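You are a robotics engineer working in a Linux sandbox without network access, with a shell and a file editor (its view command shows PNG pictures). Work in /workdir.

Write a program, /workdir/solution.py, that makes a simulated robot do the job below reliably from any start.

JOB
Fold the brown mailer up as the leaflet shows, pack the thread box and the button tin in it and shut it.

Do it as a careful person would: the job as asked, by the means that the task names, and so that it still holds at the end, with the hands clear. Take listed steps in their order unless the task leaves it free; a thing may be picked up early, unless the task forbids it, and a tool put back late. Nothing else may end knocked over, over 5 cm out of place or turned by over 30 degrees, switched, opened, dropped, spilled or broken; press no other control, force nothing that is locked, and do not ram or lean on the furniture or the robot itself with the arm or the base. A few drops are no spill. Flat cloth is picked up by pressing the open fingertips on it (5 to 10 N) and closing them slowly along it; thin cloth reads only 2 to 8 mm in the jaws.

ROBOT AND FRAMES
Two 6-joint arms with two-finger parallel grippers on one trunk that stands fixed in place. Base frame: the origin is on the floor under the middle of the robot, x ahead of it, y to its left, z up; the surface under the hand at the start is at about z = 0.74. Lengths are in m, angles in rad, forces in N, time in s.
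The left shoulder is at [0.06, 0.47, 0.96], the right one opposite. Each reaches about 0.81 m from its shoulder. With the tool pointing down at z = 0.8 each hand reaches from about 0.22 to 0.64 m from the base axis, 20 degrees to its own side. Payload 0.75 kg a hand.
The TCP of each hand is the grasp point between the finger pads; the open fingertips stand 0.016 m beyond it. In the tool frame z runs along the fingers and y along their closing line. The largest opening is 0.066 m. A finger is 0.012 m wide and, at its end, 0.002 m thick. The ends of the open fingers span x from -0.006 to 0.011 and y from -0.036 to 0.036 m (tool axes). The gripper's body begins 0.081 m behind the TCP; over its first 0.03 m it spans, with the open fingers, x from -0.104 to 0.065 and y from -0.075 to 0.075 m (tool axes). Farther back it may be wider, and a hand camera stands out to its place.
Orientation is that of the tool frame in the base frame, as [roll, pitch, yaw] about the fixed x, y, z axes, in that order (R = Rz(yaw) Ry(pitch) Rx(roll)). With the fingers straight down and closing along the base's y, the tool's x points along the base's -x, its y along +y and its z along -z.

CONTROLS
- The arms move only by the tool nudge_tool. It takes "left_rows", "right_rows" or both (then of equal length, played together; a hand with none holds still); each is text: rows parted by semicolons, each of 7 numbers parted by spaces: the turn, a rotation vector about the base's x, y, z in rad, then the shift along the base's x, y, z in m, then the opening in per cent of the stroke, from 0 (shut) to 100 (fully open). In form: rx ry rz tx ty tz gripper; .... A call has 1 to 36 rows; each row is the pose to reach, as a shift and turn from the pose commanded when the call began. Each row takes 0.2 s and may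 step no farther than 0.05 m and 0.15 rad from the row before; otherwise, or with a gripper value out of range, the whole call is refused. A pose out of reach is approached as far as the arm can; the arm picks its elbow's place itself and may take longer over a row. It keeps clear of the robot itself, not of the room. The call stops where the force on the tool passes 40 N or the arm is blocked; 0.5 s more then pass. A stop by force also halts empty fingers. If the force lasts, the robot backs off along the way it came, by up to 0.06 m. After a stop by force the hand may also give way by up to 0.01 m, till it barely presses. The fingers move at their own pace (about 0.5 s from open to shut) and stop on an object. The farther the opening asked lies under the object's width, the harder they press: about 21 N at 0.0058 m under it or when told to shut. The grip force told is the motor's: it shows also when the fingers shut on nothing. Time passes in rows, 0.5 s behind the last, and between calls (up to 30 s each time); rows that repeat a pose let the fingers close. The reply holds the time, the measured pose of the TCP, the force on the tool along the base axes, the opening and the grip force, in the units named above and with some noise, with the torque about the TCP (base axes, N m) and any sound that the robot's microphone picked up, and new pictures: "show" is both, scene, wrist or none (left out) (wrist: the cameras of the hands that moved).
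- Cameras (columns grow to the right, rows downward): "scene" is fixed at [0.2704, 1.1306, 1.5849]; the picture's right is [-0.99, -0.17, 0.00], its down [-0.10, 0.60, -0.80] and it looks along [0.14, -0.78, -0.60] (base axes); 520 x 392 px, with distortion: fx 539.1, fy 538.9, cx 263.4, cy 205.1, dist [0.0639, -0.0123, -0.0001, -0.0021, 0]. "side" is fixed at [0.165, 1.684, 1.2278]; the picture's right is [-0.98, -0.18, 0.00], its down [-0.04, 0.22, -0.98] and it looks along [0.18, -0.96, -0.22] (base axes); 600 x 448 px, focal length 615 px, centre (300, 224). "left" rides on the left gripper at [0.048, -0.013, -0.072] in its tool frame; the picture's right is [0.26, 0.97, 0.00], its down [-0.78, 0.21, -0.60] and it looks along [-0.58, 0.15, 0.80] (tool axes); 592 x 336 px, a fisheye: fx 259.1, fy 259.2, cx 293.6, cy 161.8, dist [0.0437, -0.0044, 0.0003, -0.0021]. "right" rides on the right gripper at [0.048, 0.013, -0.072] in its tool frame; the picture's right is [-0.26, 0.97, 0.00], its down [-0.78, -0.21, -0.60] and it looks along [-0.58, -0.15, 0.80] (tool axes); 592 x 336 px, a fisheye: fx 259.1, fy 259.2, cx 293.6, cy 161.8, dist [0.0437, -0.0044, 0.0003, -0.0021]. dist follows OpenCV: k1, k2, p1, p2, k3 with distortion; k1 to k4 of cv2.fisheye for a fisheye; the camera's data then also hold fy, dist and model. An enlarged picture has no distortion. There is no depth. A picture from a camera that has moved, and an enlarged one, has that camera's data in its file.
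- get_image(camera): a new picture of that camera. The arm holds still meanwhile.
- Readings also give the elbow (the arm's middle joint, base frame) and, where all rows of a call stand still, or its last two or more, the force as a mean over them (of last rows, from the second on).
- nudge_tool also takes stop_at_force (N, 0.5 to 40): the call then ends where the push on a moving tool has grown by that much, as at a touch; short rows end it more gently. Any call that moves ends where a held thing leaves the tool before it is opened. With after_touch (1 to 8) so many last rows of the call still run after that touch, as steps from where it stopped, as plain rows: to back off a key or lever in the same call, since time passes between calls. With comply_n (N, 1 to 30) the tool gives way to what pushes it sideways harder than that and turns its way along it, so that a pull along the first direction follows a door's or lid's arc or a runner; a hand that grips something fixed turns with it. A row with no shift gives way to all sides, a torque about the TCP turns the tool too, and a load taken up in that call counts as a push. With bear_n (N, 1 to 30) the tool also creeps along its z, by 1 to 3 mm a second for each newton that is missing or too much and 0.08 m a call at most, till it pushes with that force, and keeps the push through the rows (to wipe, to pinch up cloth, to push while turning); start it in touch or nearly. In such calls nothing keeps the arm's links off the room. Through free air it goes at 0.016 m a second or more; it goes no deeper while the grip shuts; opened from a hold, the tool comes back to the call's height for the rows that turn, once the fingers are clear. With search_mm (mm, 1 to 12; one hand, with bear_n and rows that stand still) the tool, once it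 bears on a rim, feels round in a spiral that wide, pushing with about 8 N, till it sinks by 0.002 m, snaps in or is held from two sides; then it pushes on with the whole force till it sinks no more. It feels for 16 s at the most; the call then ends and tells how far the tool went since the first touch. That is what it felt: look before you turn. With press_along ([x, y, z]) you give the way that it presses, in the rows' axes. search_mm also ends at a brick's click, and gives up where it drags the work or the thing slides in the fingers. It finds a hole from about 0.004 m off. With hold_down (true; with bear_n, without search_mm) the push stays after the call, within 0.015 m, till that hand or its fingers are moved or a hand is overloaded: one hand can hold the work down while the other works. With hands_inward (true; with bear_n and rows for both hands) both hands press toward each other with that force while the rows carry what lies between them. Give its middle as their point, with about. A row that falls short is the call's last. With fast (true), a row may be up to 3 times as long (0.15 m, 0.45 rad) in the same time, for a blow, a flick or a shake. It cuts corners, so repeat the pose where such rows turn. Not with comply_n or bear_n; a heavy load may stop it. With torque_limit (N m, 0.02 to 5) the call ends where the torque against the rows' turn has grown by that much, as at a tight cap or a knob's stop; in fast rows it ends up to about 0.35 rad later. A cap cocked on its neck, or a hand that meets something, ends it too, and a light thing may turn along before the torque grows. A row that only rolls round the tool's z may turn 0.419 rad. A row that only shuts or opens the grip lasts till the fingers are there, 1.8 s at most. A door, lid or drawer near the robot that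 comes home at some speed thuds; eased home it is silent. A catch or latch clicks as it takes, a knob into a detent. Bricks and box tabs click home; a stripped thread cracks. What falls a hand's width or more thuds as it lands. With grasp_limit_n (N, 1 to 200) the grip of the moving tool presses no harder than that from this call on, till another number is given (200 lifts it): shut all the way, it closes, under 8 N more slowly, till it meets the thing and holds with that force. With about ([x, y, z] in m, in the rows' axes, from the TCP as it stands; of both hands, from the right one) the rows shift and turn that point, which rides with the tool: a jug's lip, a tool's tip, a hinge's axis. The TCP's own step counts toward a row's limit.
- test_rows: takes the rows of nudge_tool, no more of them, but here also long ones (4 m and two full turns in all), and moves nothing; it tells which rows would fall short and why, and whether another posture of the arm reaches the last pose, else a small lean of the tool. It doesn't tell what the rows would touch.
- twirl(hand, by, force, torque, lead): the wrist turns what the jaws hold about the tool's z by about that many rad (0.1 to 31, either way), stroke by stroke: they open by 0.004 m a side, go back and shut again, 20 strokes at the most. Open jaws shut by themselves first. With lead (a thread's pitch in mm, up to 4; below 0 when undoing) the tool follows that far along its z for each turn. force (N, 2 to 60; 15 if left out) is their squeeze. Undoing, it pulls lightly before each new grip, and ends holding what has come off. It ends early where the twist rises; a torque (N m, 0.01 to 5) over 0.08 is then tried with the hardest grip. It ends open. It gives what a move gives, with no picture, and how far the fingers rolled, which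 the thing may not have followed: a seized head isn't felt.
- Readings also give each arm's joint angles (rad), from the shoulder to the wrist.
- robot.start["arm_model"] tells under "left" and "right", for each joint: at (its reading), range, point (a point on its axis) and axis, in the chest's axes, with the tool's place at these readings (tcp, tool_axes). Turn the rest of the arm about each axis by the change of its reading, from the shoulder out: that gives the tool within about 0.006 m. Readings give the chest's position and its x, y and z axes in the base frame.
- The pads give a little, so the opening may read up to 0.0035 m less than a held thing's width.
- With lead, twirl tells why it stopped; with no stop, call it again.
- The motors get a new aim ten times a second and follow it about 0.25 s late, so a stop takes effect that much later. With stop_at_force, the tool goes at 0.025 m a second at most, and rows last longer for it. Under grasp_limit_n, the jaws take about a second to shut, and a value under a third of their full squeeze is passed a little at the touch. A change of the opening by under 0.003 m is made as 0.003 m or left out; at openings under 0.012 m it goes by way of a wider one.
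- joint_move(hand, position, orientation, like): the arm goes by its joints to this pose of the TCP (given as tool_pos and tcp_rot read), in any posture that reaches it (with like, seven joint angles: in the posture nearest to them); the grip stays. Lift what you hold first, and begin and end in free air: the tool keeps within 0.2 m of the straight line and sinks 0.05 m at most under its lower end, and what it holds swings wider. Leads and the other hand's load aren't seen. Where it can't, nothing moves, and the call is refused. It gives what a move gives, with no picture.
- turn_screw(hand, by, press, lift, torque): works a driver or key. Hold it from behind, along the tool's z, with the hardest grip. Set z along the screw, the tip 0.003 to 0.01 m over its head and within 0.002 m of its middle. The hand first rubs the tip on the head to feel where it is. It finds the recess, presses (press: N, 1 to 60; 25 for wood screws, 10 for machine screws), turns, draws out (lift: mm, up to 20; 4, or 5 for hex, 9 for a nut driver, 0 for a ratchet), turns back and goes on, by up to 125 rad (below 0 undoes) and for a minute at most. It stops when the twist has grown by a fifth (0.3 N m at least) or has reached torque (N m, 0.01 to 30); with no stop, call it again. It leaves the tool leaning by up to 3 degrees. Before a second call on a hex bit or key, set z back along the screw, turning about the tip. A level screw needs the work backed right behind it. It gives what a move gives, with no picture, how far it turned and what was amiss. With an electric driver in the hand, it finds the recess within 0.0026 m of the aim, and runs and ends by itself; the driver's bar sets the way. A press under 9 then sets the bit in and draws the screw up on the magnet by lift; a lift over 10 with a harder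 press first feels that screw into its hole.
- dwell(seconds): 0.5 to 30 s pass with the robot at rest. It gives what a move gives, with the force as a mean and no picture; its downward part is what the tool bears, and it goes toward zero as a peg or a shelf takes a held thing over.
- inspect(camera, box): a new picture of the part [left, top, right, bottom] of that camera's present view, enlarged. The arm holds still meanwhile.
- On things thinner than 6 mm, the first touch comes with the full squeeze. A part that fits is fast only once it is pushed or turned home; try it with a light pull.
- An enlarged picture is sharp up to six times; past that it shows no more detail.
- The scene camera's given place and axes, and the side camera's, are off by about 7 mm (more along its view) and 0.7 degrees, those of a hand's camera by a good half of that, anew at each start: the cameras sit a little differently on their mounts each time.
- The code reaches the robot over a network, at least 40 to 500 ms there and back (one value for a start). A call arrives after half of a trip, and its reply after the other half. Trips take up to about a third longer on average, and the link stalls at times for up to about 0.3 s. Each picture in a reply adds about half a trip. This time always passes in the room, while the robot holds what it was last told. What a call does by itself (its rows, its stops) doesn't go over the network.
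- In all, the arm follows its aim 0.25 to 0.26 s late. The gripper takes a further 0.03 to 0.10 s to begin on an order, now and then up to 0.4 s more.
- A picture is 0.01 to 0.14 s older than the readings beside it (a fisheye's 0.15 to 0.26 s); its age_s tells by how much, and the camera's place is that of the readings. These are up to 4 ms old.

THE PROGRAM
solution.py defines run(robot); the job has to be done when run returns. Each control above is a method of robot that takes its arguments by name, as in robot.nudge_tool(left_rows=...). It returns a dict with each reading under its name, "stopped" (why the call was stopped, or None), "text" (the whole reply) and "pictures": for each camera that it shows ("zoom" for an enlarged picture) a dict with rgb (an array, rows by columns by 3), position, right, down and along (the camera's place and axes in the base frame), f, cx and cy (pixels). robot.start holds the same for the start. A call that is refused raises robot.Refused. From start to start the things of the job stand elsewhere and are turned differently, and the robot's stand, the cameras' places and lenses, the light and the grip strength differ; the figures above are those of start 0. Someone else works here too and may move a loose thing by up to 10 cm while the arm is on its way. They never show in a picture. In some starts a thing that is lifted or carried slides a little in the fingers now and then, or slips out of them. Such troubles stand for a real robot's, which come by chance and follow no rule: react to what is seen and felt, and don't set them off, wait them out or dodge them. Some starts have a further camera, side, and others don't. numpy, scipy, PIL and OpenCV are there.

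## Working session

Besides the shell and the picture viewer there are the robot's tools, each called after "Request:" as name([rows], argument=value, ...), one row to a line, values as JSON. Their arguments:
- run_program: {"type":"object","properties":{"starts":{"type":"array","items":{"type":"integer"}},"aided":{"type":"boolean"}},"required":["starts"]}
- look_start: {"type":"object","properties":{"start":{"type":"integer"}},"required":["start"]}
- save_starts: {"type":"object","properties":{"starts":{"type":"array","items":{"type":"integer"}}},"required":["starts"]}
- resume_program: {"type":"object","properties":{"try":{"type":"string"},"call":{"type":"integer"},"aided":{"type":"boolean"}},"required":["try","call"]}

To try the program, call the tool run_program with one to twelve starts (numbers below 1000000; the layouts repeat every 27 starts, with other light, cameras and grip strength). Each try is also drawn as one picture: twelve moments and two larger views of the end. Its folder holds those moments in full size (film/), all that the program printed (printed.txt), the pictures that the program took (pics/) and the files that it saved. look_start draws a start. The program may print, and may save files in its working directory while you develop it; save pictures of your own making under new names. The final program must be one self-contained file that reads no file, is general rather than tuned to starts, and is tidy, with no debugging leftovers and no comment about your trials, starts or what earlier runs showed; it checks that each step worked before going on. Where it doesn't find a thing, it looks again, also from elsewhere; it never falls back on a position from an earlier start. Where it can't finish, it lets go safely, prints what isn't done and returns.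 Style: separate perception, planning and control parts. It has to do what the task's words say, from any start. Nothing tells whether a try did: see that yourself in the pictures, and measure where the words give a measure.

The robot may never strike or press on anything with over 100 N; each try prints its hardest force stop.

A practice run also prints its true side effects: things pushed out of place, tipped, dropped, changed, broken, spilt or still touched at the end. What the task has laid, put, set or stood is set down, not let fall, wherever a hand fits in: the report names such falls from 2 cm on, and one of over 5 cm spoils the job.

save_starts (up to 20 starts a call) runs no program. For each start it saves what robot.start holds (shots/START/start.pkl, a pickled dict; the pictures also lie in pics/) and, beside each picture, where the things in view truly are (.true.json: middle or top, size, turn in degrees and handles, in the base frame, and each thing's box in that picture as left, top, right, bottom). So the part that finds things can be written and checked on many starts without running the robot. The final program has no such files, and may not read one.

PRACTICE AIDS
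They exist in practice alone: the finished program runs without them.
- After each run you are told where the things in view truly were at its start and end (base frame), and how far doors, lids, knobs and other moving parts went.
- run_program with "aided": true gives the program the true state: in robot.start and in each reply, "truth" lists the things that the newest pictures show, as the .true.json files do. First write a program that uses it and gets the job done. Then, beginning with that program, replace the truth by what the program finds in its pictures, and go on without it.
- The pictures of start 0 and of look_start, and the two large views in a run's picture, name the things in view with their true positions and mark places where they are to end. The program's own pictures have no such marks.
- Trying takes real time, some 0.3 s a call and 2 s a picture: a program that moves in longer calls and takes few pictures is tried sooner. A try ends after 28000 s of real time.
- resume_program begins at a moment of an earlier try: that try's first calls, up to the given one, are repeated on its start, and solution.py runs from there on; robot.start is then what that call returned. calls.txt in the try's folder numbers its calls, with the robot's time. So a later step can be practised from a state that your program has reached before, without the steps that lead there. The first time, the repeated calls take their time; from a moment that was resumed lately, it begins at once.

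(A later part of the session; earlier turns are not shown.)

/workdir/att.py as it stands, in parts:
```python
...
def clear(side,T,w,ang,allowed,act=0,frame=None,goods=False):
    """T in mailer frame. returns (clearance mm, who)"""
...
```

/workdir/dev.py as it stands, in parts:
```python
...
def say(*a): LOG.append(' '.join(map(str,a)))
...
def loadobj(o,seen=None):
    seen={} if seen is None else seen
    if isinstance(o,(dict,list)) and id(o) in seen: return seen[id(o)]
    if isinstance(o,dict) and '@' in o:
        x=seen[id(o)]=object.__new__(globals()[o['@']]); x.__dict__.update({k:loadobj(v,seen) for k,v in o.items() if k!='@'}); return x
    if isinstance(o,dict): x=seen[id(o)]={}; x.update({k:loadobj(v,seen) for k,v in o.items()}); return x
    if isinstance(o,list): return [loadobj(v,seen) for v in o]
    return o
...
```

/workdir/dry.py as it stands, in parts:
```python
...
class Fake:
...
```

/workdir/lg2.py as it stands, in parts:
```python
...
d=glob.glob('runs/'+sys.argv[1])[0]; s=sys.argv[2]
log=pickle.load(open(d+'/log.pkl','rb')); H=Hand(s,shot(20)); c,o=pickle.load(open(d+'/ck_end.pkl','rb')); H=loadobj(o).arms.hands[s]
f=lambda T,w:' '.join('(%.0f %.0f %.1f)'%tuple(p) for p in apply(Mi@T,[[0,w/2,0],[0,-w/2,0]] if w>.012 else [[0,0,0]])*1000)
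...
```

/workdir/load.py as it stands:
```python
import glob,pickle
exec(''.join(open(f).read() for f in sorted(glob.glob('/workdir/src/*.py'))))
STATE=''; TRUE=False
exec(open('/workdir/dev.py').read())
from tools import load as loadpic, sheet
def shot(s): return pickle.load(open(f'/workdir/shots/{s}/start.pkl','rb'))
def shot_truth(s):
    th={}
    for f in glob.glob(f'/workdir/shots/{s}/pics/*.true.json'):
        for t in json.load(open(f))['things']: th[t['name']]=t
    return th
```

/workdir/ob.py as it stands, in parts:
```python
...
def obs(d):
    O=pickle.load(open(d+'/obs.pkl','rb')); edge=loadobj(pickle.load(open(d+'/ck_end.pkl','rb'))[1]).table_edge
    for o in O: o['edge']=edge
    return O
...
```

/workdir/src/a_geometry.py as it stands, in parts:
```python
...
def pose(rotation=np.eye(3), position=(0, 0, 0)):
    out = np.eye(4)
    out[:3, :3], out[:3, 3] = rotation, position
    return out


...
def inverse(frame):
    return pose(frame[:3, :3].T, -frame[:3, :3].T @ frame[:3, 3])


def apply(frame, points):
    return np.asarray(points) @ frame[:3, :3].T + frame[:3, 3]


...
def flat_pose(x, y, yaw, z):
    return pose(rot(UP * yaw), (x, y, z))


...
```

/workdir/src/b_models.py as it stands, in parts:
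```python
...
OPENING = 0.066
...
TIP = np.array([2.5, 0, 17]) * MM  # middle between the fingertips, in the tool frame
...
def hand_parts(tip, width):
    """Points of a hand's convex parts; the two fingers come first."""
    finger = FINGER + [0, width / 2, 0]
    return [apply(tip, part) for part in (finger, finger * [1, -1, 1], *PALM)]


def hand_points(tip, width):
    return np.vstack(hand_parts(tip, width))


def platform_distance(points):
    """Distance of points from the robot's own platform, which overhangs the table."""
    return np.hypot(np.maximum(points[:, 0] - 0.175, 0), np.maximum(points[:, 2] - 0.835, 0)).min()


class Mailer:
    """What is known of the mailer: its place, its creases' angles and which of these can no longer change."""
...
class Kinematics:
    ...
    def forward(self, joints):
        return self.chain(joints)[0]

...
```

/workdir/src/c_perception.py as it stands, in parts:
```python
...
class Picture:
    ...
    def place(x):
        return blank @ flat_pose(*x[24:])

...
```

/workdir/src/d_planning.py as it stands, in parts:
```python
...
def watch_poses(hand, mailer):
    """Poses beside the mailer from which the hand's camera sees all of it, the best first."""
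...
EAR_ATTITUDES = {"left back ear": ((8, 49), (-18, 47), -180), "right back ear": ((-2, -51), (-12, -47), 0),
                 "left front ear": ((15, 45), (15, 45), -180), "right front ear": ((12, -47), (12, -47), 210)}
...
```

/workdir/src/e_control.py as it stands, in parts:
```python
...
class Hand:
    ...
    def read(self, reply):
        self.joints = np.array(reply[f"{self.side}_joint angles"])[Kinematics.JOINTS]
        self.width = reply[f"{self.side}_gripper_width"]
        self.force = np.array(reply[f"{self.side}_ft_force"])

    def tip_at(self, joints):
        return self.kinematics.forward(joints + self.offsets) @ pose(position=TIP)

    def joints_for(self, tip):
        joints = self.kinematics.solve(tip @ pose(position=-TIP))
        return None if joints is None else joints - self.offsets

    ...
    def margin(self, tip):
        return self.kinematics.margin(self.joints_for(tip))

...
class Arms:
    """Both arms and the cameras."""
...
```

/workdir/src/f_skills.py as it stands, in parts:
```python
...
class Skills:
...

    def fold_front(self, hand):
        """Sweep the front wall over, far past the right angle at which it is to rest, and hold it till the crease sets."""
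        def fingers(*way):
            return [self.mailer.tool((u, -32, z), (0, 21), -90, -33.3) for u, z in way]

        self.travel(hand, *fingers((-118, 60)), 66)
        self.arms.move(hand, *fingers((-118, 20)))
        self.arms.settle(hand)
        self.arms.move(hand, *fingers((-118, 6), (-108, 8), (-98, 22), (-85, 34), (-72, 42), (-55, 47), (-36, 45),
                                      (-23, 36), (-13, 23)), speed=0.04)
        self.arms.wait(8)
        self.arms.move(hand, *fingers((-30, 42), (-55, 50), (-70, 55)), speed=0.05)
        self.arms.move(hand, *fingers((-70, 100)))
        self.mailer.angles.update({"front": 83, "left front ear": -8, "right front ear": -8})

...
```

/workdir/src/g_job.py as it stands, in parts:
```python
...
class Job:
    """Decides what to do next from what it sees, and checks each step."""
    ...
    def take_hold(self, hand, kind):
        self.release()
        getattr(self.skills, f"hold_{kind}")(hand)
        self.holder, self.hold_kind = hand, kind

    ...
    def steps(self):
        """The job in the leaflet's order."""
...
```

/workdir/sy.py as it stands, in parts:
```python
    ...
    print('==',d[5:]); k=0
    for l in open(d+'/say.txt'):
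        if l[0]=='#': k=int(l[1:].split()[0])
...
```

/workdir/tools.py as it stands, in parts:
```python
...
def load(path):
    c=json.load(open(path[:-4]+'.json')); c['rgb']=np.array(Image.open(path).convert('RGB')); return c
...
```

```bash
cd /workdir; cat > t_plat.py <<'E'
from sim import *
np.set_printoptions(precision=1,suppress=True,linewidth=200)
rows=[]
for d in sorted(glob.glob('runs/06[4-9]_*')):
    try: log=pickle.load(open(d+'/log.pkl','rb')); c,o=pickle.load(open(d+'/ck_end.pkl','rb'))
    except Exception: continue
    HS=loadobj(o).arms.hands
    for e in log:
        r=e['r']
        if 'left_joint angles' not in r or 'hands' not in e: continue
        for s in e['moved']:
            H=HS[s]; H.read(r); T=H.kinematics.forward(H.joints)@pose(position=TIP)
            D=[platform_distance(p)*1000 for p in hand_parts(T,H.width)]; body="robot's body" in r['text']
            w=[x[0] for x in e['where'] if x[0] not in('play','g','move','follow','call','travel','settle')]
            if min(D)<14 or body: rows.append((min(D),d[5:],e['call'],s,w[-1],int(np.argmin(D)),body,np.array(D)))
for r in sorted(rows,key=lambda r:r[0]):
    if r[6] or r[0]<9: print('%.1f'%r[0],*r[1:])
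E
python t_plat.py | head -50
cat > t_ff.py <<'E'
from sim import *
for d in sorted(glob.glob('runs/06[4-9]_*')):
    log=pickle.load(open(d+'/log.pkl','rb')); c,o=pickle.load(open(d+'/ck_end.pkl','rb')); H=loadobj(o).arms.hands['left']
    for i,e in enumerate(log):
        if e['fn']=='dwell' and any(x[0]=='fold_front' for x in e['where']):
            out=[]
            for x in (log[i-1],e):
                H.read(x['r']); H.aim=x['hands']['left']['aim']; Mi=inverse(x['frame']); p=apply(Mi@H.tip,[0,-.0333,0])*1000
                out.append('(%.0f %.0f) F%.0f'%(p[0],p[2],np.linalg.norm(H.force)))
            t=[l for l in open(d+'/say.txt') if l.startswith(' O[') and int(l[3:l.index(']')])>e['call']][0]
            print(d[5:],*out,t[t.index('front='):].split()[0] if 'front=' in t else '')
E
python t_ff.py
```

```text
0.0 069_start10 213 right let_go 4 False [ 73.2  54.3  30.6  60.6   0.  105.8]
0.0 069_start10 214 right set_grip 4 False [ 80.6  47.1  30.5  60.3   0.  106. ]
0.0 069_start10 236 right let_go 4 False [ 73.1  55.   31.8  61.2   0.  107.4]
0.0 069_start10 237 right set_grip 4 False [ 79.7  47.5  31.2  60.8   0.  107. ]
0.0 069_start10 283 right let_go 4 False [ 74.5  57.2  34.9  63.2   0.  110.4]
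0.0 069_start10 284 right set_grip 4 False [ 81.5  50.8  35.1  63.2   0.  110.7]
0.0 069_start4 83 left prise_front 2 True [109.9  12.    0.   60.6  46.8  52.2]
0.0 069_start4 85 left let_go 2 False [109.1  11.2   0.   59.4  45.5  51.3]
0.0 069_start4 86 left set_grip 2 False [109.1  11.2   0.   59.4  45.5  51.3]
0.0 069_start4 168 left prise_front 2 True [114.4  16.2   0.   64.   56.4  51.7]
0.0 069_start4 170 left let_go 2 False [114.4  16.2   0.   64.   56.4  51.7]
0.0 069_start4 171 left set_grip 2 False [114.4  16.2   0.   64.   56.4  51.7]
0.0 064_start50 298 right set_grip 4 False [ 83.3  56.4  46.4  67.9   0.  117.2]
0.1 069_start10 208 right fold_ear 4 True [ 73.8  54.8  31.3  61.2   0.1 106.3]
0.3 064_start50 297 right let_go 4 False [ 77.7  62.6  46.4  68.1   0.3 117.4]
0.3 069_start4 128 left let_go 2 False [115.3  17.2   0.3  64.   55.9  53.1]
0.3 069_start10 278 right fold_ear 4 True [ 75.3  57.9  35.8  63.8   0.3 111. ]
0.4 069_start4 129 left set_grip 2 False [115.4  17.3   0.4  64.1  56.1  53.2]
0.4 069_start10 231 right fold_ear 4 True [ 74.7  56.6  33.7  62.8   0.4 109. ]
0.4 069_start10 261 right set_grip 4 False [ 81.6  49.   32.6  62.4   0.4 108.3]
0.5 069_start4 126 left prise_front 2 True [115.5  17.4   0.5  64.7  56.7  53.3]
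0.6 069_start10 260 right let_go 4 False [ 74.2  55.9  32.6  62.5   0.6 108.2]
0.9 069_start10 255 right fold_ear 4 True [ 74.5  56.1  33.   62.8   0.9 108.5]
1.9 064_start50 311 right fold_ear 4 False [ 79.4  65.   51.2  71.2   1.9 120.7]
1.9 069_start4 214 left set_grip 2 False [116.9  18.7   1.9  64.6  58.7  53.2]
2.4 069_start4 211 left prise_front 2 True [117.3  19.2   2.4  65.1  59.3  53.7]
2.4 069_start4 213 left let_go 2 False [117.3  19.2   2.4  65.1  59.3  53.7]
2.5 064_start50 292 right fold_ear 4 True [ 80.   64.7  49.   70.5   2.5 119.6]
2.8 064_start28 269 right fold_ear 4 False [ 78.6  64.5  54.9  73.9   2.8 121.7]
3.0 068_start5 59 left prise_front 2 False [118.2  19.6   3.   62.6  60.7  52.5]
3.6 069_start4 26 right view_blank 0 False [  3.6  14.1  40.5  78.6 123.9  17.6]
5.2 069_start10 67 left prise_front 2 False [120.4  21.6   5.2  65.4  61.6  55.5]
5.3 064_start50 186 left fold_ear 4 True [ 62.   63.9  67.3  73.7   5.3 125.3]
5.3 064_start50 187 left let_go 4 False [ 62.   63.9  67.3  73.7   5.3 125.3]
5.4 064_start50 188 left set_grip 4 False [ 61.1  63.9  66.6  73.    5.4 124.6]
5.9 069_start6 209 right fold_ear 4 False [ 81.2  66.1  51.3  73.8   5.9 121.9]
5.9 068_start14 204 left prise_front 2 False [121.2  23.2   5.9  66.4  70.1  52.9]
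6.0 064_start3 227 right fold_ear 4 False [ 80.3  67.7  61.5  79.    6.  126.6]
6.1 068_start5 60 left prise_front 2 False [121.5  23.    6.1  66.2  66.7  54.7]
6.4 068_start5 61 left prise_front 2 False [123.2  24.8   6.4  62.3  64.4  56. ]
6.7 069_start4 24 right view_blank 0 False [  6.7  88.9  32.2  67.5 113.2  12. ]
6.8 064_start50 9 left view_blank 0 False [  6.8  31.9  24.3  71.2 114.7  12.6]
7.2 068_start4 9 left view_blank 0 False [  7.2  27.7  24.6  72.9 114.8  15. ]
7.3 069_start10 68 left prise_front 2 False [122.5  23.7   7.3  66.8  63.3  57.6]
7.3 069_start4 9 left view_blank 0 False [  7.3  25.6  24.8  73.3 114.5  15.4]
7.5 068_start4 26 right view_blank 0 False [  7.5  17.8  42.2  80.1 126.   19.1]
7.6 069_start10 70 left prise_front 2 False [124.1  25.4   7.6  64.5  63.4  58.5]
7.6 064_start28 272 right fold_ear 4 False [ 83.3  69.   59.   78.5   7.6 126.2]
8.0 064_start28 271 right fold_ear 4 False [ 83.2  69.   59.4  79.    8.  126.5]
8.3 068_start14 205 left prise_front 2 False [123.1  25.5   8.3  70.5  73.2  55.8]
064_start12 (-18 31) F25 (-16 28) F12 front=84/84
064_start28 (-17 29) F27 (-14 27) F14 front=87/86
064_start3 (-17 30) F29 (-14 27) F15 front=85/85
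064_start34 (-16 29) F26 (-14 27) F14 front=87/86
064_start35 (-16 30) F28 (-12 28) F13 front=85/84
064_start50 (-17 31) F37 (-13 27) F14 front=87/86
068_start11 (-19 29) F27 (-16 26) F17 front=87/86
068_start14 (-16 29) F27 (-14 27) F15 front=87/86
068_start5 (-20 29) F28 (-16 26) F15 front=87/87
069_start10 (-15 31) F29 (-13 27) F15 front=87/87
069_start13 (-17 29) F27 (-15 26) F13 front=87/86
069_start15 (-16 29) F23 (-14 27) F14 front=86/85
069_start16 (-16 30) F25 (-14 26) F15 front=86/86
069_start17 (-15 31) F24 (-12 27) F13 front=87/86
069_start18 (-16 28) F25 (-14 27) F13 front=86/85
069_start2 (-16 29) F24 (-13 26) F15 front=87/87
069_start6 (-17 29) F31 (-14 26) F16 front=88/87
069_start9 (-18 30) F38 (-17 29) F8 front=76/75
```

```bash
cd /workdir; cat > scan.py <<'E'
# scan.py STEPS(comma) "x y yaw" ... : least joint margin / platform distance of each step with the mailer lying there
import sys; args=sys.argv[1:]; sys.argv=['x']
exec(open('dry.py').read().split("play0=Arms.play")[0])
play0=Arms.play; R={}
def play(self,paths,grips=None,**kw):
    for h,p in paths.items():
        m=min(h.kinematics.margin(q) for q in p); d=min(platform_distance(hand_points(h.tip_at(q),h.grip*OPENING/100)) for q in p[::2]+p[-1:])
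        a,b=R.get(h.side,(9,9)); R[h.side]=min(a,m),min(b,d)
    play0(self,paths,grips,**kw)
Arms.play=play
Job.observe=lambda *a:None
STATES={0:{},1:{'front':19},2:{'front':86},3:{'front':86,'back':44},4:{'front':86,'back':88,'left back ear':-16,'right back ear':-16,'left front ear':-11,'right front ear':-11}}
for k,n in zip((5,6,7,8),('left back ear','left front ear','right back ear','right front ear')): STATES[k]={**STATES[k-1],'back':72,n:88}
for spec in args[1:]:
    x,y,yaw=map(float,spec.split()); out=[]
    for k in map(int,args[0].split(',')):
        JOB=job=Job(Fake(shot(20))); job.mailer.frame=place(x/1000,y/1000,yaw); job.mailer.angles.update(STATES[k]); job.places=[job.mailer.frame]*3
        for h in job.arms.hands.values(): h.aim=h.joints=h.joints_for(watch_poses(h,job.mailer)[0]); h.command=h.kinematics.forward(h.aim)
        s=job.steps()[k]; R.clear()
        try:
            job.take_hold(s.holder,s.hold_kind); s.act(); out.append('#%d '%k+' '.join('%s%.2f/%.0f'%(n[0],m,min(99,d*1000)) for n,(m,d) in sorted(R.items())))
        except Failure as e: out.append('#%d FAIL %s'%(k,str(e)[4:14]))
    print(spec,'|',' | '.join(out))
E
time python scan.py 0,1 "355 215 0" "360 200 -8" "360 230 8" "378 215 0" "400 235 8" "450 215 0" "465 230 8"; python scan.py 2,3,4,5,6,7,8 "370 215 0" "385 215 0" "385 205 0" "400 215 0" "375 215 -4" "375 215 4" "395 222 4" "395 222 -4"
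```

```text
355 215 0 | #0 l0.38/13 r0.33/88 | #1 l0.24/19 r0.33/88
360 200 -8 | #0 l0.38/18 r0.21/63 | #1 l0.31/24 r0.21/63
360 230 8 | #0 l0.39/12 r0.22/99 | #1 l0.19/23 r0.22/99
378 215 0 | #0 l0.41/36 r0.29/99 | #1 l0.28/42 r0.29/99
400 235 8 | #0 l0.43/52 r0.10/99 | #1 l0.26/62 r0.10/99
450 215 0 | #0 l0.33/99 r0.14/99 | #1 l0.42/99 r0.14/99
465 230 8 | #0 l0.33/99 r0.14/99 | #1 l0.39/99 r0.14/99
370 215 0 | #2 l0.40/99 r0.16/57 | #3 l0.24/99 r0.31/99 | #4 l0.45/60 r0.16/64 | #5 l0.58/27 r0.16/64 | #6 l0.55/65 r0.07/99 | #7 l0.55/65 r0.07/22 | #8 l0.55/65 r0.26/99
385 215 0 | #2 l0.36/99 r0.13/72 | #3 l0.20/99 r0.28/99 | #4 l0.42/75 r0.13/79 | #5 l0.55/42 r0.13/79 | #6 l0.57/80 r0.05/99 | #7 l0.57/80 r0.05/37 | #8 l0.57/80 r0.22/99
385 205 0 | #2 l0.36/99 r0.16/72 | #3 l0.20/99 r0.30/99 | #4 l0.43/75 r0.17/79 | #5 l0.54/42 r0.17/79 | #6 l0.56/80 r0.06/99 | #7 l0.56/80 r0.09/37 | #8 l0.56/80 r0.26/99
400 215 0 | #2 l0.32/99 r0.09/87 | #3 l0.14/99 r0.25/99 | #4 l0.39/89 r0.09/94 | #5 l0.52/56 r0.09/94 | #6 l0.58/95 r0.03/99 | #7 l0.58/95 r0.05/52 | #8 l0.58/95 r0.16/99
375 215 -4 | #2 l0.34/99 r0.15/53 | #3 l0.16/99 r0.32/93 | #4 l0.40/79 r0.16/61 | #5 l0.56/50 r0.16/61 | #6 l0.60/78 r0.12/99 | #7 l0.60/78 r0.06/9 | #8 l0.60/78 r0.28/99
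375 215 4 | #2 l0.42/99 r0.13/72 | #3 l0.28/99 r0.26/99 | #4 l0.48/49 r0.13/77 | #5 l0.58/16 r0.13/77 | #6 l0.51/63 r0.03/99 | #7 l0.51/63 r0.04/46 | #8 l0.51/63 r0.21/99
395 222 4 | #2 l0.38/99 r0.05/91 | #3 l0.23/99 r0.21/99 | #4 l0.44/69 r0.05/97 | #5 l0.55/35 r0.05/97 | #6 FAIL right hand | #7 l0.54/83 r0.03/66 | #8 l0.54/83 r0.06/99
395 222 -4 | #2 l0.28/99 r0.08/73 | #3 l0.08/99 r0.27/99 | #4 l0.35/99 r0.08/81 | #5 l0.53/70 r0.08/81 | #6 l0.63/98 r0.05/99 | #7 l0.63/98 r0.05/29 | #8 l0.63/98 r0.19/99
real	0m6.090s
user	0m5.981s
sys	0m0.126s
```

```bash
cd /workdir; python - <<'E'
from load import *
for n in range(27):
    t=shot_truth(n); m=t['brown mailer']; b,c=t['thread box'],t['button tin']
    T=t.get('goods tray'); 
    cen=np.array(T['centre'][:2]) if T else (np.array(b['centre'][:2])+c['centre'][:2])/2; yaw=np.radians(T['yaw'] if T else b['yaw']+4)
    P=apply(flat_pose(*cen,yaw,0),np.array([[x,y,0] for x in(-.065,.065) for y in(-.095,.095)])); k=P[:,1].argmax()
    print(n,'m(%.0f %.0f %.0f)'%(*np.array(m['centre'][:2])*1000,m['yaw']+90),'tray corner (%.0f %.0f)'%tuple(P[k,:2]*1000),end=' | ' if n%3<2 else '\n')
E
cat src/a_geometry.py | sed -n 1,96p | grep -A12 "def attitude"
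```

```text
0 m(354 161 19) tray corner (432 -69) | 1 m(313 189 4) tray corner (397 -15) | 2 m(368 34 -14) tray corner (390 -235)
3 m(373 159 5) tray corner (526 -99) | 4 m(240 123 -21) tray corner (227 -114) | 5 m(300 77 12) tray corner (448 -183)
6 m(298 63 -15) tray corner (365 -210) | 7 m(328 250 11) tray corner (418 -22) | 8 m(404 170 5) tray corner (440 -38)
9 m(309 93 -17) tray corner (399 -200) | 10 m(298 212 18) tray corner (357 -48) | 11 m(342 87 14) tray corner (540 -125)
12 m(401 162 15) tray corner (493 -138) | 13 m(349 144 21) tray corner (398 -64) | 14 m(296 182 18) tray corner (341 -83)
15 m(375 49 -12) tray corner (388 -145) | 16 m(349 145 -26) tray corner (418 -43) | 17 m(356 -11 9) tray corner (501 -197)
18 m(372 97 14) tray corner (368 -194) | 19 m(311 51 -8) tray corner (441 -209) | 20 m(335 95 10) tray corner (454 -125)
21 m(354 165 -6) tray corner (498 -90) | 22 m(286 148 -4) tray corner (524 -175) | 23 m(250 172 -12) tray corner (386 -19)
24 m(353 152 19) tray corner (506 -35) | 25 m(310 174 6) tray corner (271 -90) | 26 m(393 46 18) tray corner (378 -163)
def attitude(lean=(0, 0), spin=0):
    """Tool rotation, in degrees: fingers down with the camera toward -x, spun about the
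    vertical, then leaned so that the wrist goes toward the vector `lean`."""
    return rot(np.cross(UP, np.radians([*lean, 0]))) @ rot(UP * np.radians(spin)) @ DOWN
```

```bash
cd /workdir; cat > t_ear.py <<'E'
from sim import *
A=Arms(type('R',(),{'start':shot(20)})); H=A.right
ang={'front':88,'back':72,'left back ear':88,'left front ear':88,'right back ear':88,'right front ear':-11}
def way(M,end):
    b=partial(beside_ear,H,M,end); st=-11; gap=27 if end=='back' else 20
    return [b(st,70,gap),b(st,38,gap),*map(b,(st,10,35,60,90,120,140,158)),b(75,38,10)]
for att in [((12,-47),(12,-47),210),((12,-47),(12,-47),195),((12,-47),(12,-47),180),((12,-47),(12,-47),225),((12,-47),(12,-47),240),((18,-47),(12,-47),210),((18,-47),(8,-50),210),((18,-47),(8,-50),195),((18,-50),(5,-52),210),((18,-50),(5,-52),225)]:
    EAR_ATTITUDES['right front ear']=att; out=[]
    for x,y,yaw in ((370,215,0),(365,215,-4),(390,220,4)):
        M=Mailer(place(x/1000,y/1000,yaw)); M.angles.update(ang); W=way(M,'front')
        ms=[H.margin(t) for t in W]; ds=[platform_distance(hand_points(t,0))*1000 for t in W]
        out.append('m%.2f@%d d%.0f@%d,%.0f'%(min(ms),np.argmin(ms),min(ds),np.argmin(ds),min(ds[1:])))
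    print(att,*out)
EAR_ATTITUDES['right front ear']=((12,-47),(12,-47),210)
M=Mailer(place(.37,.215,0)); M.angles.update(ang)
for t in way(M,'front'): print(H.joints_for(t).round(2)*100,'%.2f'%H.margin(t))
M.angles['right back ear']=-16
for t in way(M,'back'): print(H.joints_for(t).round(2)*100,'%.2f'%H.margin(t))
print(H.kinematics.limits*100,H.kinematics.crook)
E
python t_ear.py
```

```text
((12, -47), (12, -47), 210) m0.07@9 d22@0,28 m0.05@9 d0@0,7 m-0.04@8 d61@0,65
((12, -47), (12, -47), 195) m-0.06@6 d21@0,27 m-0.05@6 d1@0,7 m-0.05@10 d58@0,61
((12, -47), (12, -47), 180) m-0.08@3 d19@0,26 m-0.06@3 d1@0,5 m-0.09@1 d58@0,62
((12, -47), (12, -47), 225) m0.10@9 d33@0,39 m0.15@9 d9@0,17 m-0.04@8 d73@0,77
((12, -47), (12, -47), 240) m0.10@9 d48@0,54 m0.15@9 d25@0,33 m-0.05@8 d83@0,87
((18, -47), (12, -47), 210) m0.07@9 d34@0,40 m0.05@9 d10@0,19 m-0.04@8 d73@0,77
((18, -47), (8, -50), 210) m0.15@9 d34@0,40 m0.19@9 d10@0,19 m0.04@8 d73@0,77
((18, -47), (8, -50), 195) m-0.03@9 d34@0,40 m-0.04@9 d12@0,20 m-0.07@8 d72@0,76
((18, -50), (5, -52), 210) m0.17@9 d33@0,39 m0.20@9 d9@0,18 m0.08@8 d72@0,76
((18, -50), (5, -52), 225) m0.17@9 d42@0,48 m0.20@9 d17@0,26 m0.08@8 d83@0,86
[ 96.  81. 160. 143.  61. 238.] 0.41
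[ 99.  88. 144. 132.  61. 254.] 0.34
[ 96.  91. 138. 127.  64. 258.] 0.31
[ 94.  92. 135. 123.  66. 261.] 0.30
[ 92.  95. 127. 117.  69. 267.] 0.27
[ 92.  99. 118. 111.  72. 275.] 0.24
[ 93. 105. 105. 104.  74. 285.] 0.18
[ 95. 110.  94.  99.  75. 293.] 0.12
[ 97. 111.  90.  97.  75. 297.] 0.08
[ 99. 112.  90.  97.  74. 299.] 0.07
[ 91. 100. 115. 109.  73. 276.] 0.22
[ 74. 106. 108. 117.  64. -11.] 0.16
[ 79. 113.  93. 107.  64.   3.] 0.09
[ 82. 106. 107. 117.  59.  -7.] 0.16
[ 84. 102. 116. 121.  53. -12.] 0.21
[ 89.  96. 124. 121.  41. -12.] 0.26
[ 95.  93. 126. 111.  31.  -3.] 0.23
[ 98.  96. 119.  98.  31.  12.] 0.23
[ 99. 102. 107.  82.  34.  30.] 0.20
[ 99. 107.  97.  73.  37.  40.] 0.15
[ 98. 112.  87.  67.  41.  46.] 0.10
[ 96.  92. 128. 113.  30.  -4.] 0.22
[[-305.4  305.4]
 [-181.5  122.2]
 [   3.5  310.7]
 [-305.4  305.4]
 [-183.3  219.9]
 [-305.4  305.4]] 0.19599567984385452
```

```bash
cd /workdir; python - <<'E'
import pickle,glob
for d in sorted(glob.glob('runs/06[4-9]_*')):
    log=pickle.load(open(d+'/log.pkl','rb')); out=[]
    for e in log:
        w=[x[0] for x in e['where']]; r=e['r']
        if 'right_gripper_width' in r and 'right' in e['moved'] and ('pick_up' in w or 'put_in' in w) and (r['right_grip_force']>4 or r['stopped']):
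            out.append('%.1f/%.0f%s'%(r['right_gripper_width']*1000,r['right_grip_force'],'!z%.3f '%r['right_tool_pos'][2]+r['stopped'][11:17] if r['stopped'] else ''))
    if out: print(d[5:],*out)
E
cat src/c_perception.py
```

```text
064_start28 44.8/10 44.8/9 44.8/10 44.8/9 44.8/10 44.8/9 44.8/9 45.1/10 51.8/8 51.8/8 51.8/8 51.8/8 51.8/8 51.8/8 51.8/8 51.8/8 51.8/8 51.8/8
064_start3 45.0/8 45.0/9 45.0/8 45.0/8 45.0/7 45.0/8 45.0/8 45.0/8 52.3/8 52.3/8 52.3/8 52.3/8 52.3/8 52.3/9 52.3/8 52.3/8
064_start34 44.9/9 44.9/10
067_start34 44.9/8 44.9/8 44.9/8 44.9/7 44.9/8 44.9/8 44.9/9 44.9/8 44.9/9 52.2/9 52.2/8 51.9/8 51.9/8 51.9/8 51.9/8 51.9/9 51.9/8 51.9/8 51.9/8
068_start11 44.9/8 44.9/8 44.9/8 44.9/8 44.9/8 44.9/8 44.9/8 44.9/8 44.9/8 44.9/8 52.1/8 0.0/14 52.1/9 52.1/9 52.1/9 52.1/9 52.1/9 52.1/9 52.1/8 52.1/9 52.1/9 52.1/9
068_start14 45.0/8 45.0/8 45.0/9 45.0/8 45.0/8 45.0/8 45.0/8 45.0/9 52.1/9 52.1/8 52.1/8 52.1/8 52.1/8 52.1/8 52.1/8 52.1/9
068_start5 44.9/9 44.9/8 44.9/8 44.9/9 44.9/8 44.9/9 44.9/9 44.9/9 44.9/8 44.9/9 52.0/9 52.0/8 40.3/0!z0.848 row 20 0.0/14 51.5/8 51.5/8 51.5/8 51.5/8 51.5/8 51.5/9 51.5/8 51.5/8 51.5/9 51.7/9
069_start13 45.1/8 45.1/8 45.1/9 45.1/8 45.1/8 45.1/8 45.1/8 45.1/9 51.8/9 51.8/9 25.5/0!z0.899 row 6  51.8/8 51.8/8 51.5/9 51.5/9 51.5/9 51.5/8 51.5/9 51.5/9 51.5/9 51.5/9 51.8/9
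069_start15 44.8/8 44.8/8 44.8/8 44.8/8 44.8/8 44.8/9 44.8/8 44.8/8 45.1/9 51.8/8 51.8/8 51.8/8 51.8/8 51.8/8 51.8/8 51.8/8
069_start16 44.8/9 44.8/10 44.8/10 44.8/9 44.8/10 44.8/10 44.8/10 44.8/10 44.8/9 44.8/9 52.2/10 52.2/10 52.2/9 52.2/9 52.2/9 52.2/9 52.2/10 52.2/9
069_start17 45.1/9 45.1/8 45.1/9 45.1/9 45.1/9 45.1/9 45.1/8 45.1/9 45.1/9 52.1/9 52.1/9 52.1/9 52.1/9 52.1/9 52.1/9 52.1/9 52.1/9
069_start18 44.8/9 44.8/9 44.8/9 44.8/8 44.8/8 44.8/8 44.8/9 44.8/8 44.8/9 44.9/9 52.1/9 52.1/10 52.1/10 52.1/10 52.1/10 52.1/10 52.1/11 52.1/10 52.1/11 52.1/10
069_start2 44.9/10 44.9/9 44.9/9 44.9/9 44.9/9 44.9/9 44.9/9 44.9/10 44.9/9 51.8/10 51.8/10 51.8/9 51.8/9 51.8/9 51.8/10 51.8/10 51.8/10
069_start6 45.1/8 45.1/8 45.1/9 45.1/9 45.1/8 45.1/8 45.1/8 52.2/8 52.2/8 52.2/8 52.2/8 52.2/9 52.2/8 52.2/8 52.2/8 52.2/8 52.2/8
# ---------------------------------------------------------------- perception

class Picture:
    """A camera picture with its lens; `frame` is the best known pose of the camera."""

    def __init__(self, data, frame=None):
        self.rgb = cv2.GaussianBlur(np.asarray(data["rgb"], np.float32), (0, 0), 0.6)
        self.told = pose(np.array([data["right"], data["down"], data["along"]], float).T, data["position"])
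        self.told[:3, :3] = Rotation.from_matrix(self.told[:3, :3]).as_matrix()
        self.frame = self.told if frame is None else frame
        self.focal = np.array([data["f"], data.get("fy", data["f"])])
        self.centre = np.array([data["cx"], data["cy"]])
        self.model, self.dist = data.get("model"), data.get("dist")
        self.bright = self.rgb.max(2)
        self.shade = np.log(self.rgb.mean(2) + 20)
        self.warmth = self.rgb[..., 0] - self.rgb[..., 2]
        overexposed = np.clip((self.rgb[..., :2].min(2) - 232) / 18, 0, 1)  # where card looks pale yellow
        self.tint = np.log((self.rgb[..., 0] + 5) / (self.rgb[..., 2] + 5)) * (1 + 1.5 * overexposed)
        self.tint -= np.percentile(self.tint[self.bright >= min(70, self.bright.mean())], 15)  # 0 on the bluish table, 0.2 on white, 0.55 on card
        self.card = np.clip((self.tint - 0.33) / 0.1, -1, 1)
        self.hidden, self.off_table = np.zeros((2, *self.card.shape), np.uint8)

    def hide(self, parts):
        """Disregard the dark pixels on and around these convex parts of the robot."""
        near = np.zeros_like(self.hidden)
        for part in parts:
            pixels = self.project(part[(part - self.frame[:3, 3]) @ self.frame[:3, 2] > 0])
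            if len(pixels):
                cv2.fillConvexPoly(near, cv2.convexHull(pixels.astype(np.int32)), 1)
        around = cv2.dilate(near, np.ones((25, 25))) & (self.card < 0.9)
        self.hidden |= cv2.dilate((near | around) & (self.bright < 105), np.ones((7, 7)))
        self.card *= 1 - self.hidden

    def cut_off(self, table_edge):
        """Trust no card colour this side of the table's edge: its rim and the floor may be brown as well."""
        corners = np.array([(table_edge - depth, y, TABLE_Z) for depth, y in ((0, -0.7), (0, 0.9), (0.5, 0.9), (0.5, -0.7))])
        ring = np.linspace(corners, np.roll(corners, -1, 0), 60, axis=1).reshape(-1, 3)
        cv2.fillPoly(self.off_table, [self.project(ring).astype(np.int32)], 1)
        self.card = np.where(self.off_table, np.minimum(self.card, 0), self.card)
        return self

    def lens(self, points):
        """Pixels of points given in the camera's axes."""
        d = self.dist
        if self.model == "fisheye":
            radius = np.maximum(np.linalg.norm(points[..., :2], axis=-1), 1e-9)
            angle = np.minimum(np.arctan2(radius, points[..., 2]), 1.5)
            a2 = angle ** 2
            xy = points[..., :2] * (angle * (1 + a2 * (d[0] + a2 * (d[1] + a2 * (d[2] + a2 * d[3])))) / radius)[..., None]
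        else:
            xy = np.clip(points[..., :2] / np.maximum(points[..., 2:], 1e-3), -1.5, 1.5)
            if d is not None:
                x, y, r2 = xy[..., 0], xy[..., 1], (xy ** 2).sum(-1)
                k = 1 + r2 * (d[0] + r2 * (d[1] + r2 * d[4]))
                xy = np.stack([x * k + 2 * d[2] * x * y + d[3] * (r2 + 2 * x * x),
                               y * k + d[2] * (r2 + 2 * y * y) + 2 * d[3] * x * y], -1)
        return xy * self.focal + self.centre

    def project(self, points):
        return self.lens(apply(inverse(self.frame), points))

    def shows(self, pixels, border=3):
        height, width = self.bright.shape
        within = (pixels > border).all(-1) & (pixels < np.array([width, height]) - 1 - border).all(-1)
        if self.model == "fisheye":
            within &= np.linalg.norm(pixels - self.centre, axis=-1) < 0.485 * width
        return within


def sample(image, pixels):
    return map_coordinates(image, [pixels[..., 1], pixels[..., 0]], order=1, mode="nearest")


def image_normals(picture, view, points, tangents):
    """Pixels of points on an edge, seen through `view`, and the edge's normals there."""
    pixels = picture.lens(apply(view, points))
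    along = unit(picture.lens(apply(view, points + 0.5 * MM * tangents)) - pixels)
    return pixels, np.stack([-along[:, 1], along[:, 0]], 1)


def peak_of(scores, steps):
    """Place and height of each row's highest score."""
    rows, k = np.arange(len(scores)), scores.argmax(1).clip(1, scores.shape[1] - 2)
    before, top, after = scores[rows, k - 1], scores[rows, k], scores[rows, k + 1]
    part = np.clip(0.5 * (before - after) / np.minimum(before - 2 * top + after, -1e-6), -1, 1)
    return steps[k] + part * (steps[1] - steps[0]), top * (before > 0) * (after > 0)


MOUNT_SPREAD = np.array([0.005] * 3 + [0.004] * 3)


def find_mount(picture, mount):
    """The hand camera's place on the tool, from the open fingers in its picture.
    Returns the place and a square root of its information, or None."""
    points, tangents = finger_border()
    view = inverse(mount)
    pixels, normals = image_normals(picture, view, points, tangents)
    dark = np.minimum(picture.bright, 140)
    shifts = np.stack(np.meshgrid(*[np.arange(-36.0, 37)] * 2), -1).reshape(-1, 1, 2)
    target = pixels.copy()
    for finger in np.split(np.arange(len(points)), 2):
        at, out = pixels[finger] + shifts, 3 * normals[finger]
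        target[finger] += shifts[(sample(dark, at + out) - sample(dark, at - out)).sum(1).argmax()]

    def seen(x):
        return picture.lens(apply(inverse(mount @ twist(x)), points))

    fit = least_squares(lambda x: np.r_[(seen(x) - target).ravel() / 4, x / MOUNT_SPREAD],
                        np.zeros(6), x_scale=MOUNT_SPREAD)
    for reach in (6, 3, 2):
        pixels, normals = image_normals(picture, inverse(mount @ twist(fit.x)), points, tangents)
        steps = np.arange(-reach, reach + 0.1, 0.25)
        line = pixels[:, None] + steps[:, None] * normals[:, None]
        offset, height = peak_of(sample(picture.bright, line + normals[:, None])
                                 - sample(picture.bright, line - normals[:, None]), steps)
        good, target = height > 25, pixels + offset[:, None] * normals
        fit = least_squares(lambda x: np.r_[((seen(x) - target) * normals).sum(1)[good] / 1.2, x / MOUNT_SPREAD],
                            fit.x, x_scale=MOUNT_SPREAD, loss="soft_l1")
    if good.sum() < 55 or np.median(np.abs(fit.fun[:-6])) > 0.6:
        return None
    return mount @ twist(fit.x), np.linalg.cholesky(fit.jac.T @ fit.jac).T


BORDER, BORDER_NORMALS = blank_border()


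def card_evidence(picture, points):
    pixels = picture.project(points)
    return sample(picture.card, pixels) * (sample(picture.bright, pixels) > 70) * picture.shows(pixels)


def search_blank(pictures, centre, reach, yaws):
    """Best place of the flat blank on the table near `centre`."""
    cell, half = 3 * MM, 0.29
    steps = np.arange(-reach - half, reach + half, cell)
    grid = np.stack([*np.meshgrid(centre[0] + steps, centre[1] + steps, indexing="ij"),
                     np.full((len(steps),) * 2, TABLE_Z + CARD)], -1)
    evidence = np.mean([card_evidence(p, grid) for p in pictures], axis=0).astype(np.float32)
    size, best = int(2 * half / cell), (-1.0, None)
    for yaw in yaws:
        pattern = np.zeros((size, size), np.float32)
        for depth in (-14, -7, 7, 14):
            spots = (BORDER - depth * MM * BORDER_NORMALS) @ rot(UP * yaw).T
            np.add.at(pattern, tuple(np.round((spots[:, :2] + half) / cell).astype(int).T), np.sign(depth))
        scores = cv2.matchTemplate(evidence, pattern, cv2.TM_CCORR) / (4 * len(BORDER))
        i, j = np.unravel_index(scores.argmax(), scores.shape)
        if scores[i, j] > best[0]:
            best = scores[i, j], flat_pose(*grid[i, j, :2] + half, yaw, TABLE_Z + CARD / 2)
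    return best[1]


def fit_blank(picture, mailer):
    """The camera's pose in the mailer's frame, from the flat blank's border.
    Returns the pose and its covariance (as a twist in the camera's axes), or None."""
    camera = inverse(mailer) @ picture.frame
    tangents = np.cross(BORDER_NORMALS, UP)
    for reach in (14, 9, 5, 3, 2):
        pixels, normals = image_normals(picture, inverse(camera), BORDER, tangents)
        outward = picture.lens(apply(inverse(camera), BORDER + MM * BORDER_NORMALS)) - pixels
        normals *= np.sign((outward * normals).sum(1))[:, None]
        offset, good = find_edges(picture, pixels, normals, reach)
        good &= picture.shows(pixels)
        if good.sum() < 50:
            return None
        target = pixels + offset[:, None] * normals

        def misses(x):
            seen = picture.lens(apply(inverse(camera @ twist(x)), BORDER[good]))
            return ((seen - target[good]) * normals[good]).sum(1)

        fit = least_squares(misses, np.zeros(6), loss="cauchy", f_scale=max(0.5, reach / 6), x_scale=[0.1] * 3 + [0.02] * 3)
        camera = camera @ twist(fit.x)
    if np.median(np.abs(fit.fun)) > 0.6:
        return None
    return camera, np.linalg.inv(fit.jac.T @ fit.jac + 1e-3 * np.eye(6))


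def calibrate(views, blank):
    """Fit the arms' joint offsets, the cameras' mounts and the place of the blank to each hand's views,
    which are tuples of joint angles, the camera's pose and its covariance. Returns the place."""
    slack = np.diag(np.square([0.003] * 3 + [0.0008] * 3))
    weights = {hand: [np.linalg.cholesky(np.linalg.inv(view[2] + slack)).T for view in views[hand]] for hand in views}

    def place(x):
        return blank @ flat_pose(*x[24:])

    def misses(x):
        out = [x[24:] / [0.2, 0.2, 0.2, 0.003]]
        for hand, arm in zip(views, x[:24].reshape(2, 12)):
            out += [arm[:6] / [0.012, 0.012, 0.012, 0.04, 0.04, 0.04], hand.mount_weight @ arm[6:]]
            for (joints, camera, _), weight in zip(views[hand], weights[hand]):
                miss = inverse(place(x) @ camera) @ hand.kinematics.forward(joints + arm[:6]) @ hand.seen_mount @ twist(arm[6:])
                out.append(weight @ np.r_[rotvec(miss[:3, :3]), miss[:3, 3]])
        return np.concatenate(out)

    fit = least_squares(misses, np.zeros(28), loss="soft_l1", f_scale=2.0, x_scale=0.01)
    for hand, arm in zip(views, fit.x[:24].reshape(2, 12)):
        hand.offsets, hand.mount = arm[:6], hand.seen_mount @ twist(arm[6:])
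    return place(fit.x)


def blank_has_moved(before, after, mailer):
    """Whether two pictures of one fixed camera show the blank's border in different places."""
    points = apply(mailer.frame, np.vstack([BORDER + depth * MM * BORDER_NORMALS for depth in range(-30, 31, 3)]))
    return np.mean(card_evidence(before, points) * card_evidence(after, points) < -0.5) > 0.015


GOOD_FIT, LEAST_FIT = 0.72, 0.55  # the share of a silhouette that the pictures should and must bear out
FACES = RIM + np.array([-0.5, 0.5])[:, None, None] * CARD * UP  # the panels' rims on both faces of the card


def silhouette(picture, mailer):
    """The pixels of the panels' rims on both faces, and the mask of what the mailer covers."""
    pixels = picture.project(mailer.points(FACES, RIM_PANEL))
    mask = np.zeros(picture.card.shape, np.uint8)
    for face in np.round(16 * pixels).astype(np.int32):
        for ring in np.split(face, np.flatnonzero(np.diff(RIM_PANEL)) + 1):
            cv2.fillPoly(mask, [ring], 1, shift=4)
    return pixels, mask


def overlap(pictures, mailer):
    """How many more pixels of card than of table the mailer would cover."""
    return sum(cv2.mean(picture.card, mask)[0] * cv2.countNonZero(mask)
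               for picture in pictures for mask in silhouette(picture, mailer)[1:])


def match_overlap(pictures, mailer, changed, reach):
    """A coarse fit of the mailer's place, within `reach` mm, and of the changed creases."""
    axes = np.eye(3 + len(CREASES))
    creases = axes[[3 + CREASES.index(name) for name in changed]]

    def best(changes):
        return max(changes, key=lambda change: overlap(pictures, mailer.varied(change)) - 2 * np.abs(change).sum())

    shifts = np.arange(-(reach // 35), reach // 35 + 1) * 35
    change = best([x * axes[0] + y * axes[1] for x in shifts for y in shifts])
    for step in (16, 8, 4, 2):
        for name, axis in zip(changed, creases) if step > 4 else ():
            others = change * (1 - axis)
            change = best([others] + [others + (angle - mailer.angles[name]) * axis for angle in range(0, 111, 10)])
        for _ in range(2):
            for axis in (axes[0], axes[1], axes[2] / 2, *creases):
                change = best([change, change - step * axis, change + step * axis])
    return mailer.varied(change)


def outer_edges(picture, mailer):
    """Where the mailer's silhouette is expected: points of the flat blank, their panels, pixels and outward normals."""
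    pixels, mask = silhouette(picture, mailer)
    along = picture.project(mailer.points(FACES + 0.5 * MM * np.cross(RIM_NORMALS, UP), RIM_PANEL)) - pixels
    normals = unit(along[0, :, ::-1] * [-1, 1] + 1e-9)
    normals *= np.where(sample(mask, pixels.mean(0) + 4 * normals) < sample(mask, pixels.mean(0) - 4 * normals), 1, -1)[:, None]
    outer = (pixels * normals).sum(-1).argmax(0), np.arange(len(RIM))
    pixels = pixels[outer]
    free = picture.shows(pixels, 6) & (sample(picture.hidden | picture.off_table, pixels) == 0)
    free &= np.linalg.norm(along[0], axis=1) > 0.15
    free &= np.all([sample(mask, pixels + gap * normals) == 0 for gap in (2, 4)], axis=0) & (sample(mask, pixels - 2 * normals) > 0)
    return FACES[outer][free], RIM_PANEL[free], pixels[free], normals[free]


def find_edges(picture, pixels, normals, reach):
    """How far along each normal card gives way to what lies behind it, and whether it does."""
    steps = np.arange(-reach, reach + 0.1, 0.5)
    line, n = pixels[:, None] + steps[:, None] * normals[:, None], normals[:, None]
    inside, outside = sample(picture.tint, line - 2.5 * n), sample(picture.tint, line + 2.5 * n)
    plausible = (inside > 0.33) & (outside < np.minimum(inside - 0.15, 0.35)) & (sample(picture.hidden, line) == 0)
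    offset, height = peak_of((sample(picture.warmth, line - n) - sample(picture.warmth, line + n)) * plausible, steps)
    return offset, height > 7


def match_edges(pictures, mailer, changed):
    """A fine fit of the mailer to the card's edges in the pictures; each camera may be a little off its pose.
    Returns the mailer and the share of its silhouette that the pictures bear out."""
    creases = [20 if name in changed else 0.2 if name in mailer.fixed else 3 if abs(mailer.angles[name]) > 2 else 0.5
               for name in CREASES]
    spread = np.r_[30, 30, 10, creases, np.tile([0.002] * 3 + [0.0006] * 3, len(pictures))]
    size, cameras = 3 + len(CREASES), [picture.frame for picture in pictures]

    def posed(x):
        for picture, camera, slack in zip(pictures, cameras, (x * spread)[size:].reshape(-1, 6)):
            picture.frame = camera @ twist(slack)
        return mailer.varied((x * spread)[:size])

    def misses(x):
        now = posed(x)
        return np.concatenate([((picture.project(now.points(flat, panels)) - target) * normals).sum(1) / 1.2
                               for picture, (flat, panels, target, normals) in zip(pictures, matches)])

    x = np.zeros(len(spread))
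    for reach in (10, 7, 4, 3, 2):
        now, matches, shown = posed(x), [], 0
        for picture in pictures:
            flat, panels, pixels, normals = outer_edges(picture, now)
            offset, found = find_edges(picture, pixels, normals, reach)
            matches.append((flat[found], panels[found], (pixels + offset[:, None] * normals)[found], normals[found]))
            shown += len(found)
        miss = misses(x)
        slopes = np.array([misses(x + 0.001 * axis) - miss for axis in np.eye(len(x))]).T / 0.001
        step = np.zeros(len(x))
        for _ in range(6):
            weighted = slopes.T / (1 + ((miss + slopes @ step) / max(0.7, reach / 4)) ** 2)
            step = -np.linalg.solve(weighted @ slopes + np.eye(len(x)), weighted @ miss + x)
        x += step
    borne_out = (np.abs(misses(x)) < 1.2).sum() / max(shown, 60)
    return posed(x * (np.arange(len(x)) < size)), borne_out


def flap_support(pictures, mailer, name, angle):
    """With a flap at that angle, how many more points of its rim are borne out by an edge in the pictures than not."""
    mailer = Mailer(mailer.frame, {**mailer.angles, name: angle})
    rim = RIM_CUT & (RIM_PANEL == list(PANELS).index(name))
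    points, ahead = (mailer.points(RIM[rim] + step * np.cross(RIM_NORMALS[rim], UP), RIM_PANEL[rim]) for step in (0, MM))
    support = 0.0
    for picture in pictures:
        pixels, normals = image_normals(picture, inverse(picture.frame), points, (ahead - points) / MM)
        seen = picture.shows(pixels, 5) & (sample(picture.hidden, pixels) == 0) & ~mailer.covers(points, picture.frame[:3, 3])
        line = pixels[seen, None] + np.arange(-3, 4)[:, None] * normals[seen, None]
        contrast = np.ptp(sample(picture.shade, line), axis=1) * (sample(picture.card, line).max(1) > 0)
        support += np.clip((contrast - 0.11) / 0.05, -1, 1).sum()
    return support


def check_flap(pictures, mailer, name):
    """A flap's angle from its own edges, which also show inside the silhouette, and how sure that is."""
    support = partial(flap_support, pictures, mailer, name)
    angle = max(range(-30, 121, 3), key=support)
    if support(angle) < support(mailer.angles[name]) + 8:
        angle = mailer.angles[name]
    return angle, LEAST_FIT + max(support(angle), 1) / 70


def track(pictures, mailer, changed):
    """The mailer as the pictures show it, sought ever farther from what is expected, and how well they bear it out."""
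    best = match_edges(pictures, mailer, changed)
    for reach in (0, 140):
        other = match_edges(pictures, match_overlap(pictures, mailer, changed, reach), changed)
        best = other if other[1] > best[1] + 0.02 else best
        if best[1] > GOOD_FIT:
            break
    mailer, fit = best
    for name in set(changed) & set(FLAPS) if mailer.angles["lid"] < 60 else ():
        mailer.angles[name], sure = check_flap(pictures, mailer, name)
        fit = min(fit, sure)
    return mailer, fit


TABLE_SPOTS = np.array([(x, y, TABLE_Z + 0.003) for x in np.arange(0.12, 0.68, 0.01) for y in np.arange(-0.55, 0.45, 0.01)])


def colour_patches(picture, colour):
    """For each red or blue patch, pixels along its convex border where the robot does not hide it."""
    red, green, blue = np.log(picture.rgb + 10).transpose(2, 0, 1)
    strength = {"red": (red - green - 0.8 * abs(green - blue)) / 4, "blue": blue - green - 0.5 * abs(green - red)}[colour]
    strength = cv2.GaussianBlur(strength - np.median(strength[picture.card < 0]), (0, 0), 0.8) * (picture.hidden == 0)
    for least in (0.06, 0.12):  # glare makes a lid pale
        mask = cv2.morphologyEx((strength > least).astype(np.uint8), cv2.MORPH_CLOSE, np.ones((3, 3)))
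        for contour in cv2.findContours(mask, cv2.RETR_EXTERNAL, cv2.CHAIN_APPROX_SIMPLE)[0]:
            hull = cv2.convexHull(contour)[:, 0]
            if cv2.contourArea(hull) > 150:
                drawn = cv2.polylines(np.zeros_like(mask), [hull], True, 1)
                border = np.argwhere(drawn > cv2.dilate(picture.hidden, np.ones((3, 3))))[::3, ::-1].astype(float)
                yield hull.mean(0), border[picture.shows(border)]


def locate(picture, good, table_edge):
    """Where a good lies flat on the table, and the share of its outline that is seen there."""
    def outline(place):
        return cv2.convexHull(picture.project(apply(flat_pose(*place, TABLE_SPOTS[0, 2]), good.rims)).astype(np.float32))

    def misses(place, border):
        hull = outline(place)
        return np.array([cv2.pointPolygonTest(hull, tuple(pixel), True) for pixel in border])

    best, pixels = (None, 0.0), picture.project(TABLE_SPOTS)
    for middle, border in colour_patches(picture, good.colour):
        gaps = np.linalg.norm(pixels - middle, axis=1)
        x, y, _ = TABLE_SPOTS[gaps.argmin()]
        if gaps.min() > 15 or len(border) < 10 or x < table_edge:
            continue
        for yaw in np.radians([1] if good.round else [1, 46, 91, 136]):
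            place = (x, y, yaw)
            for scale in (5, 1):
                place = least_squares(misses, place, args=(border,), loss="cauchy", f_scale=scale, diff_step=1e-3,
                                      x_scale=(0.01, 0.01, 0.3), max_nfev=25).x
            share = 3.3 * (np.abs(misses(place, border)) < 2.5).sum() / cv2.arcLength(outline(place), True)
            best = max(best, (flat_pose(*place, TABLE_SPOTS[0, 2]), share), key=lambda fit: fit[1])
    return best
```

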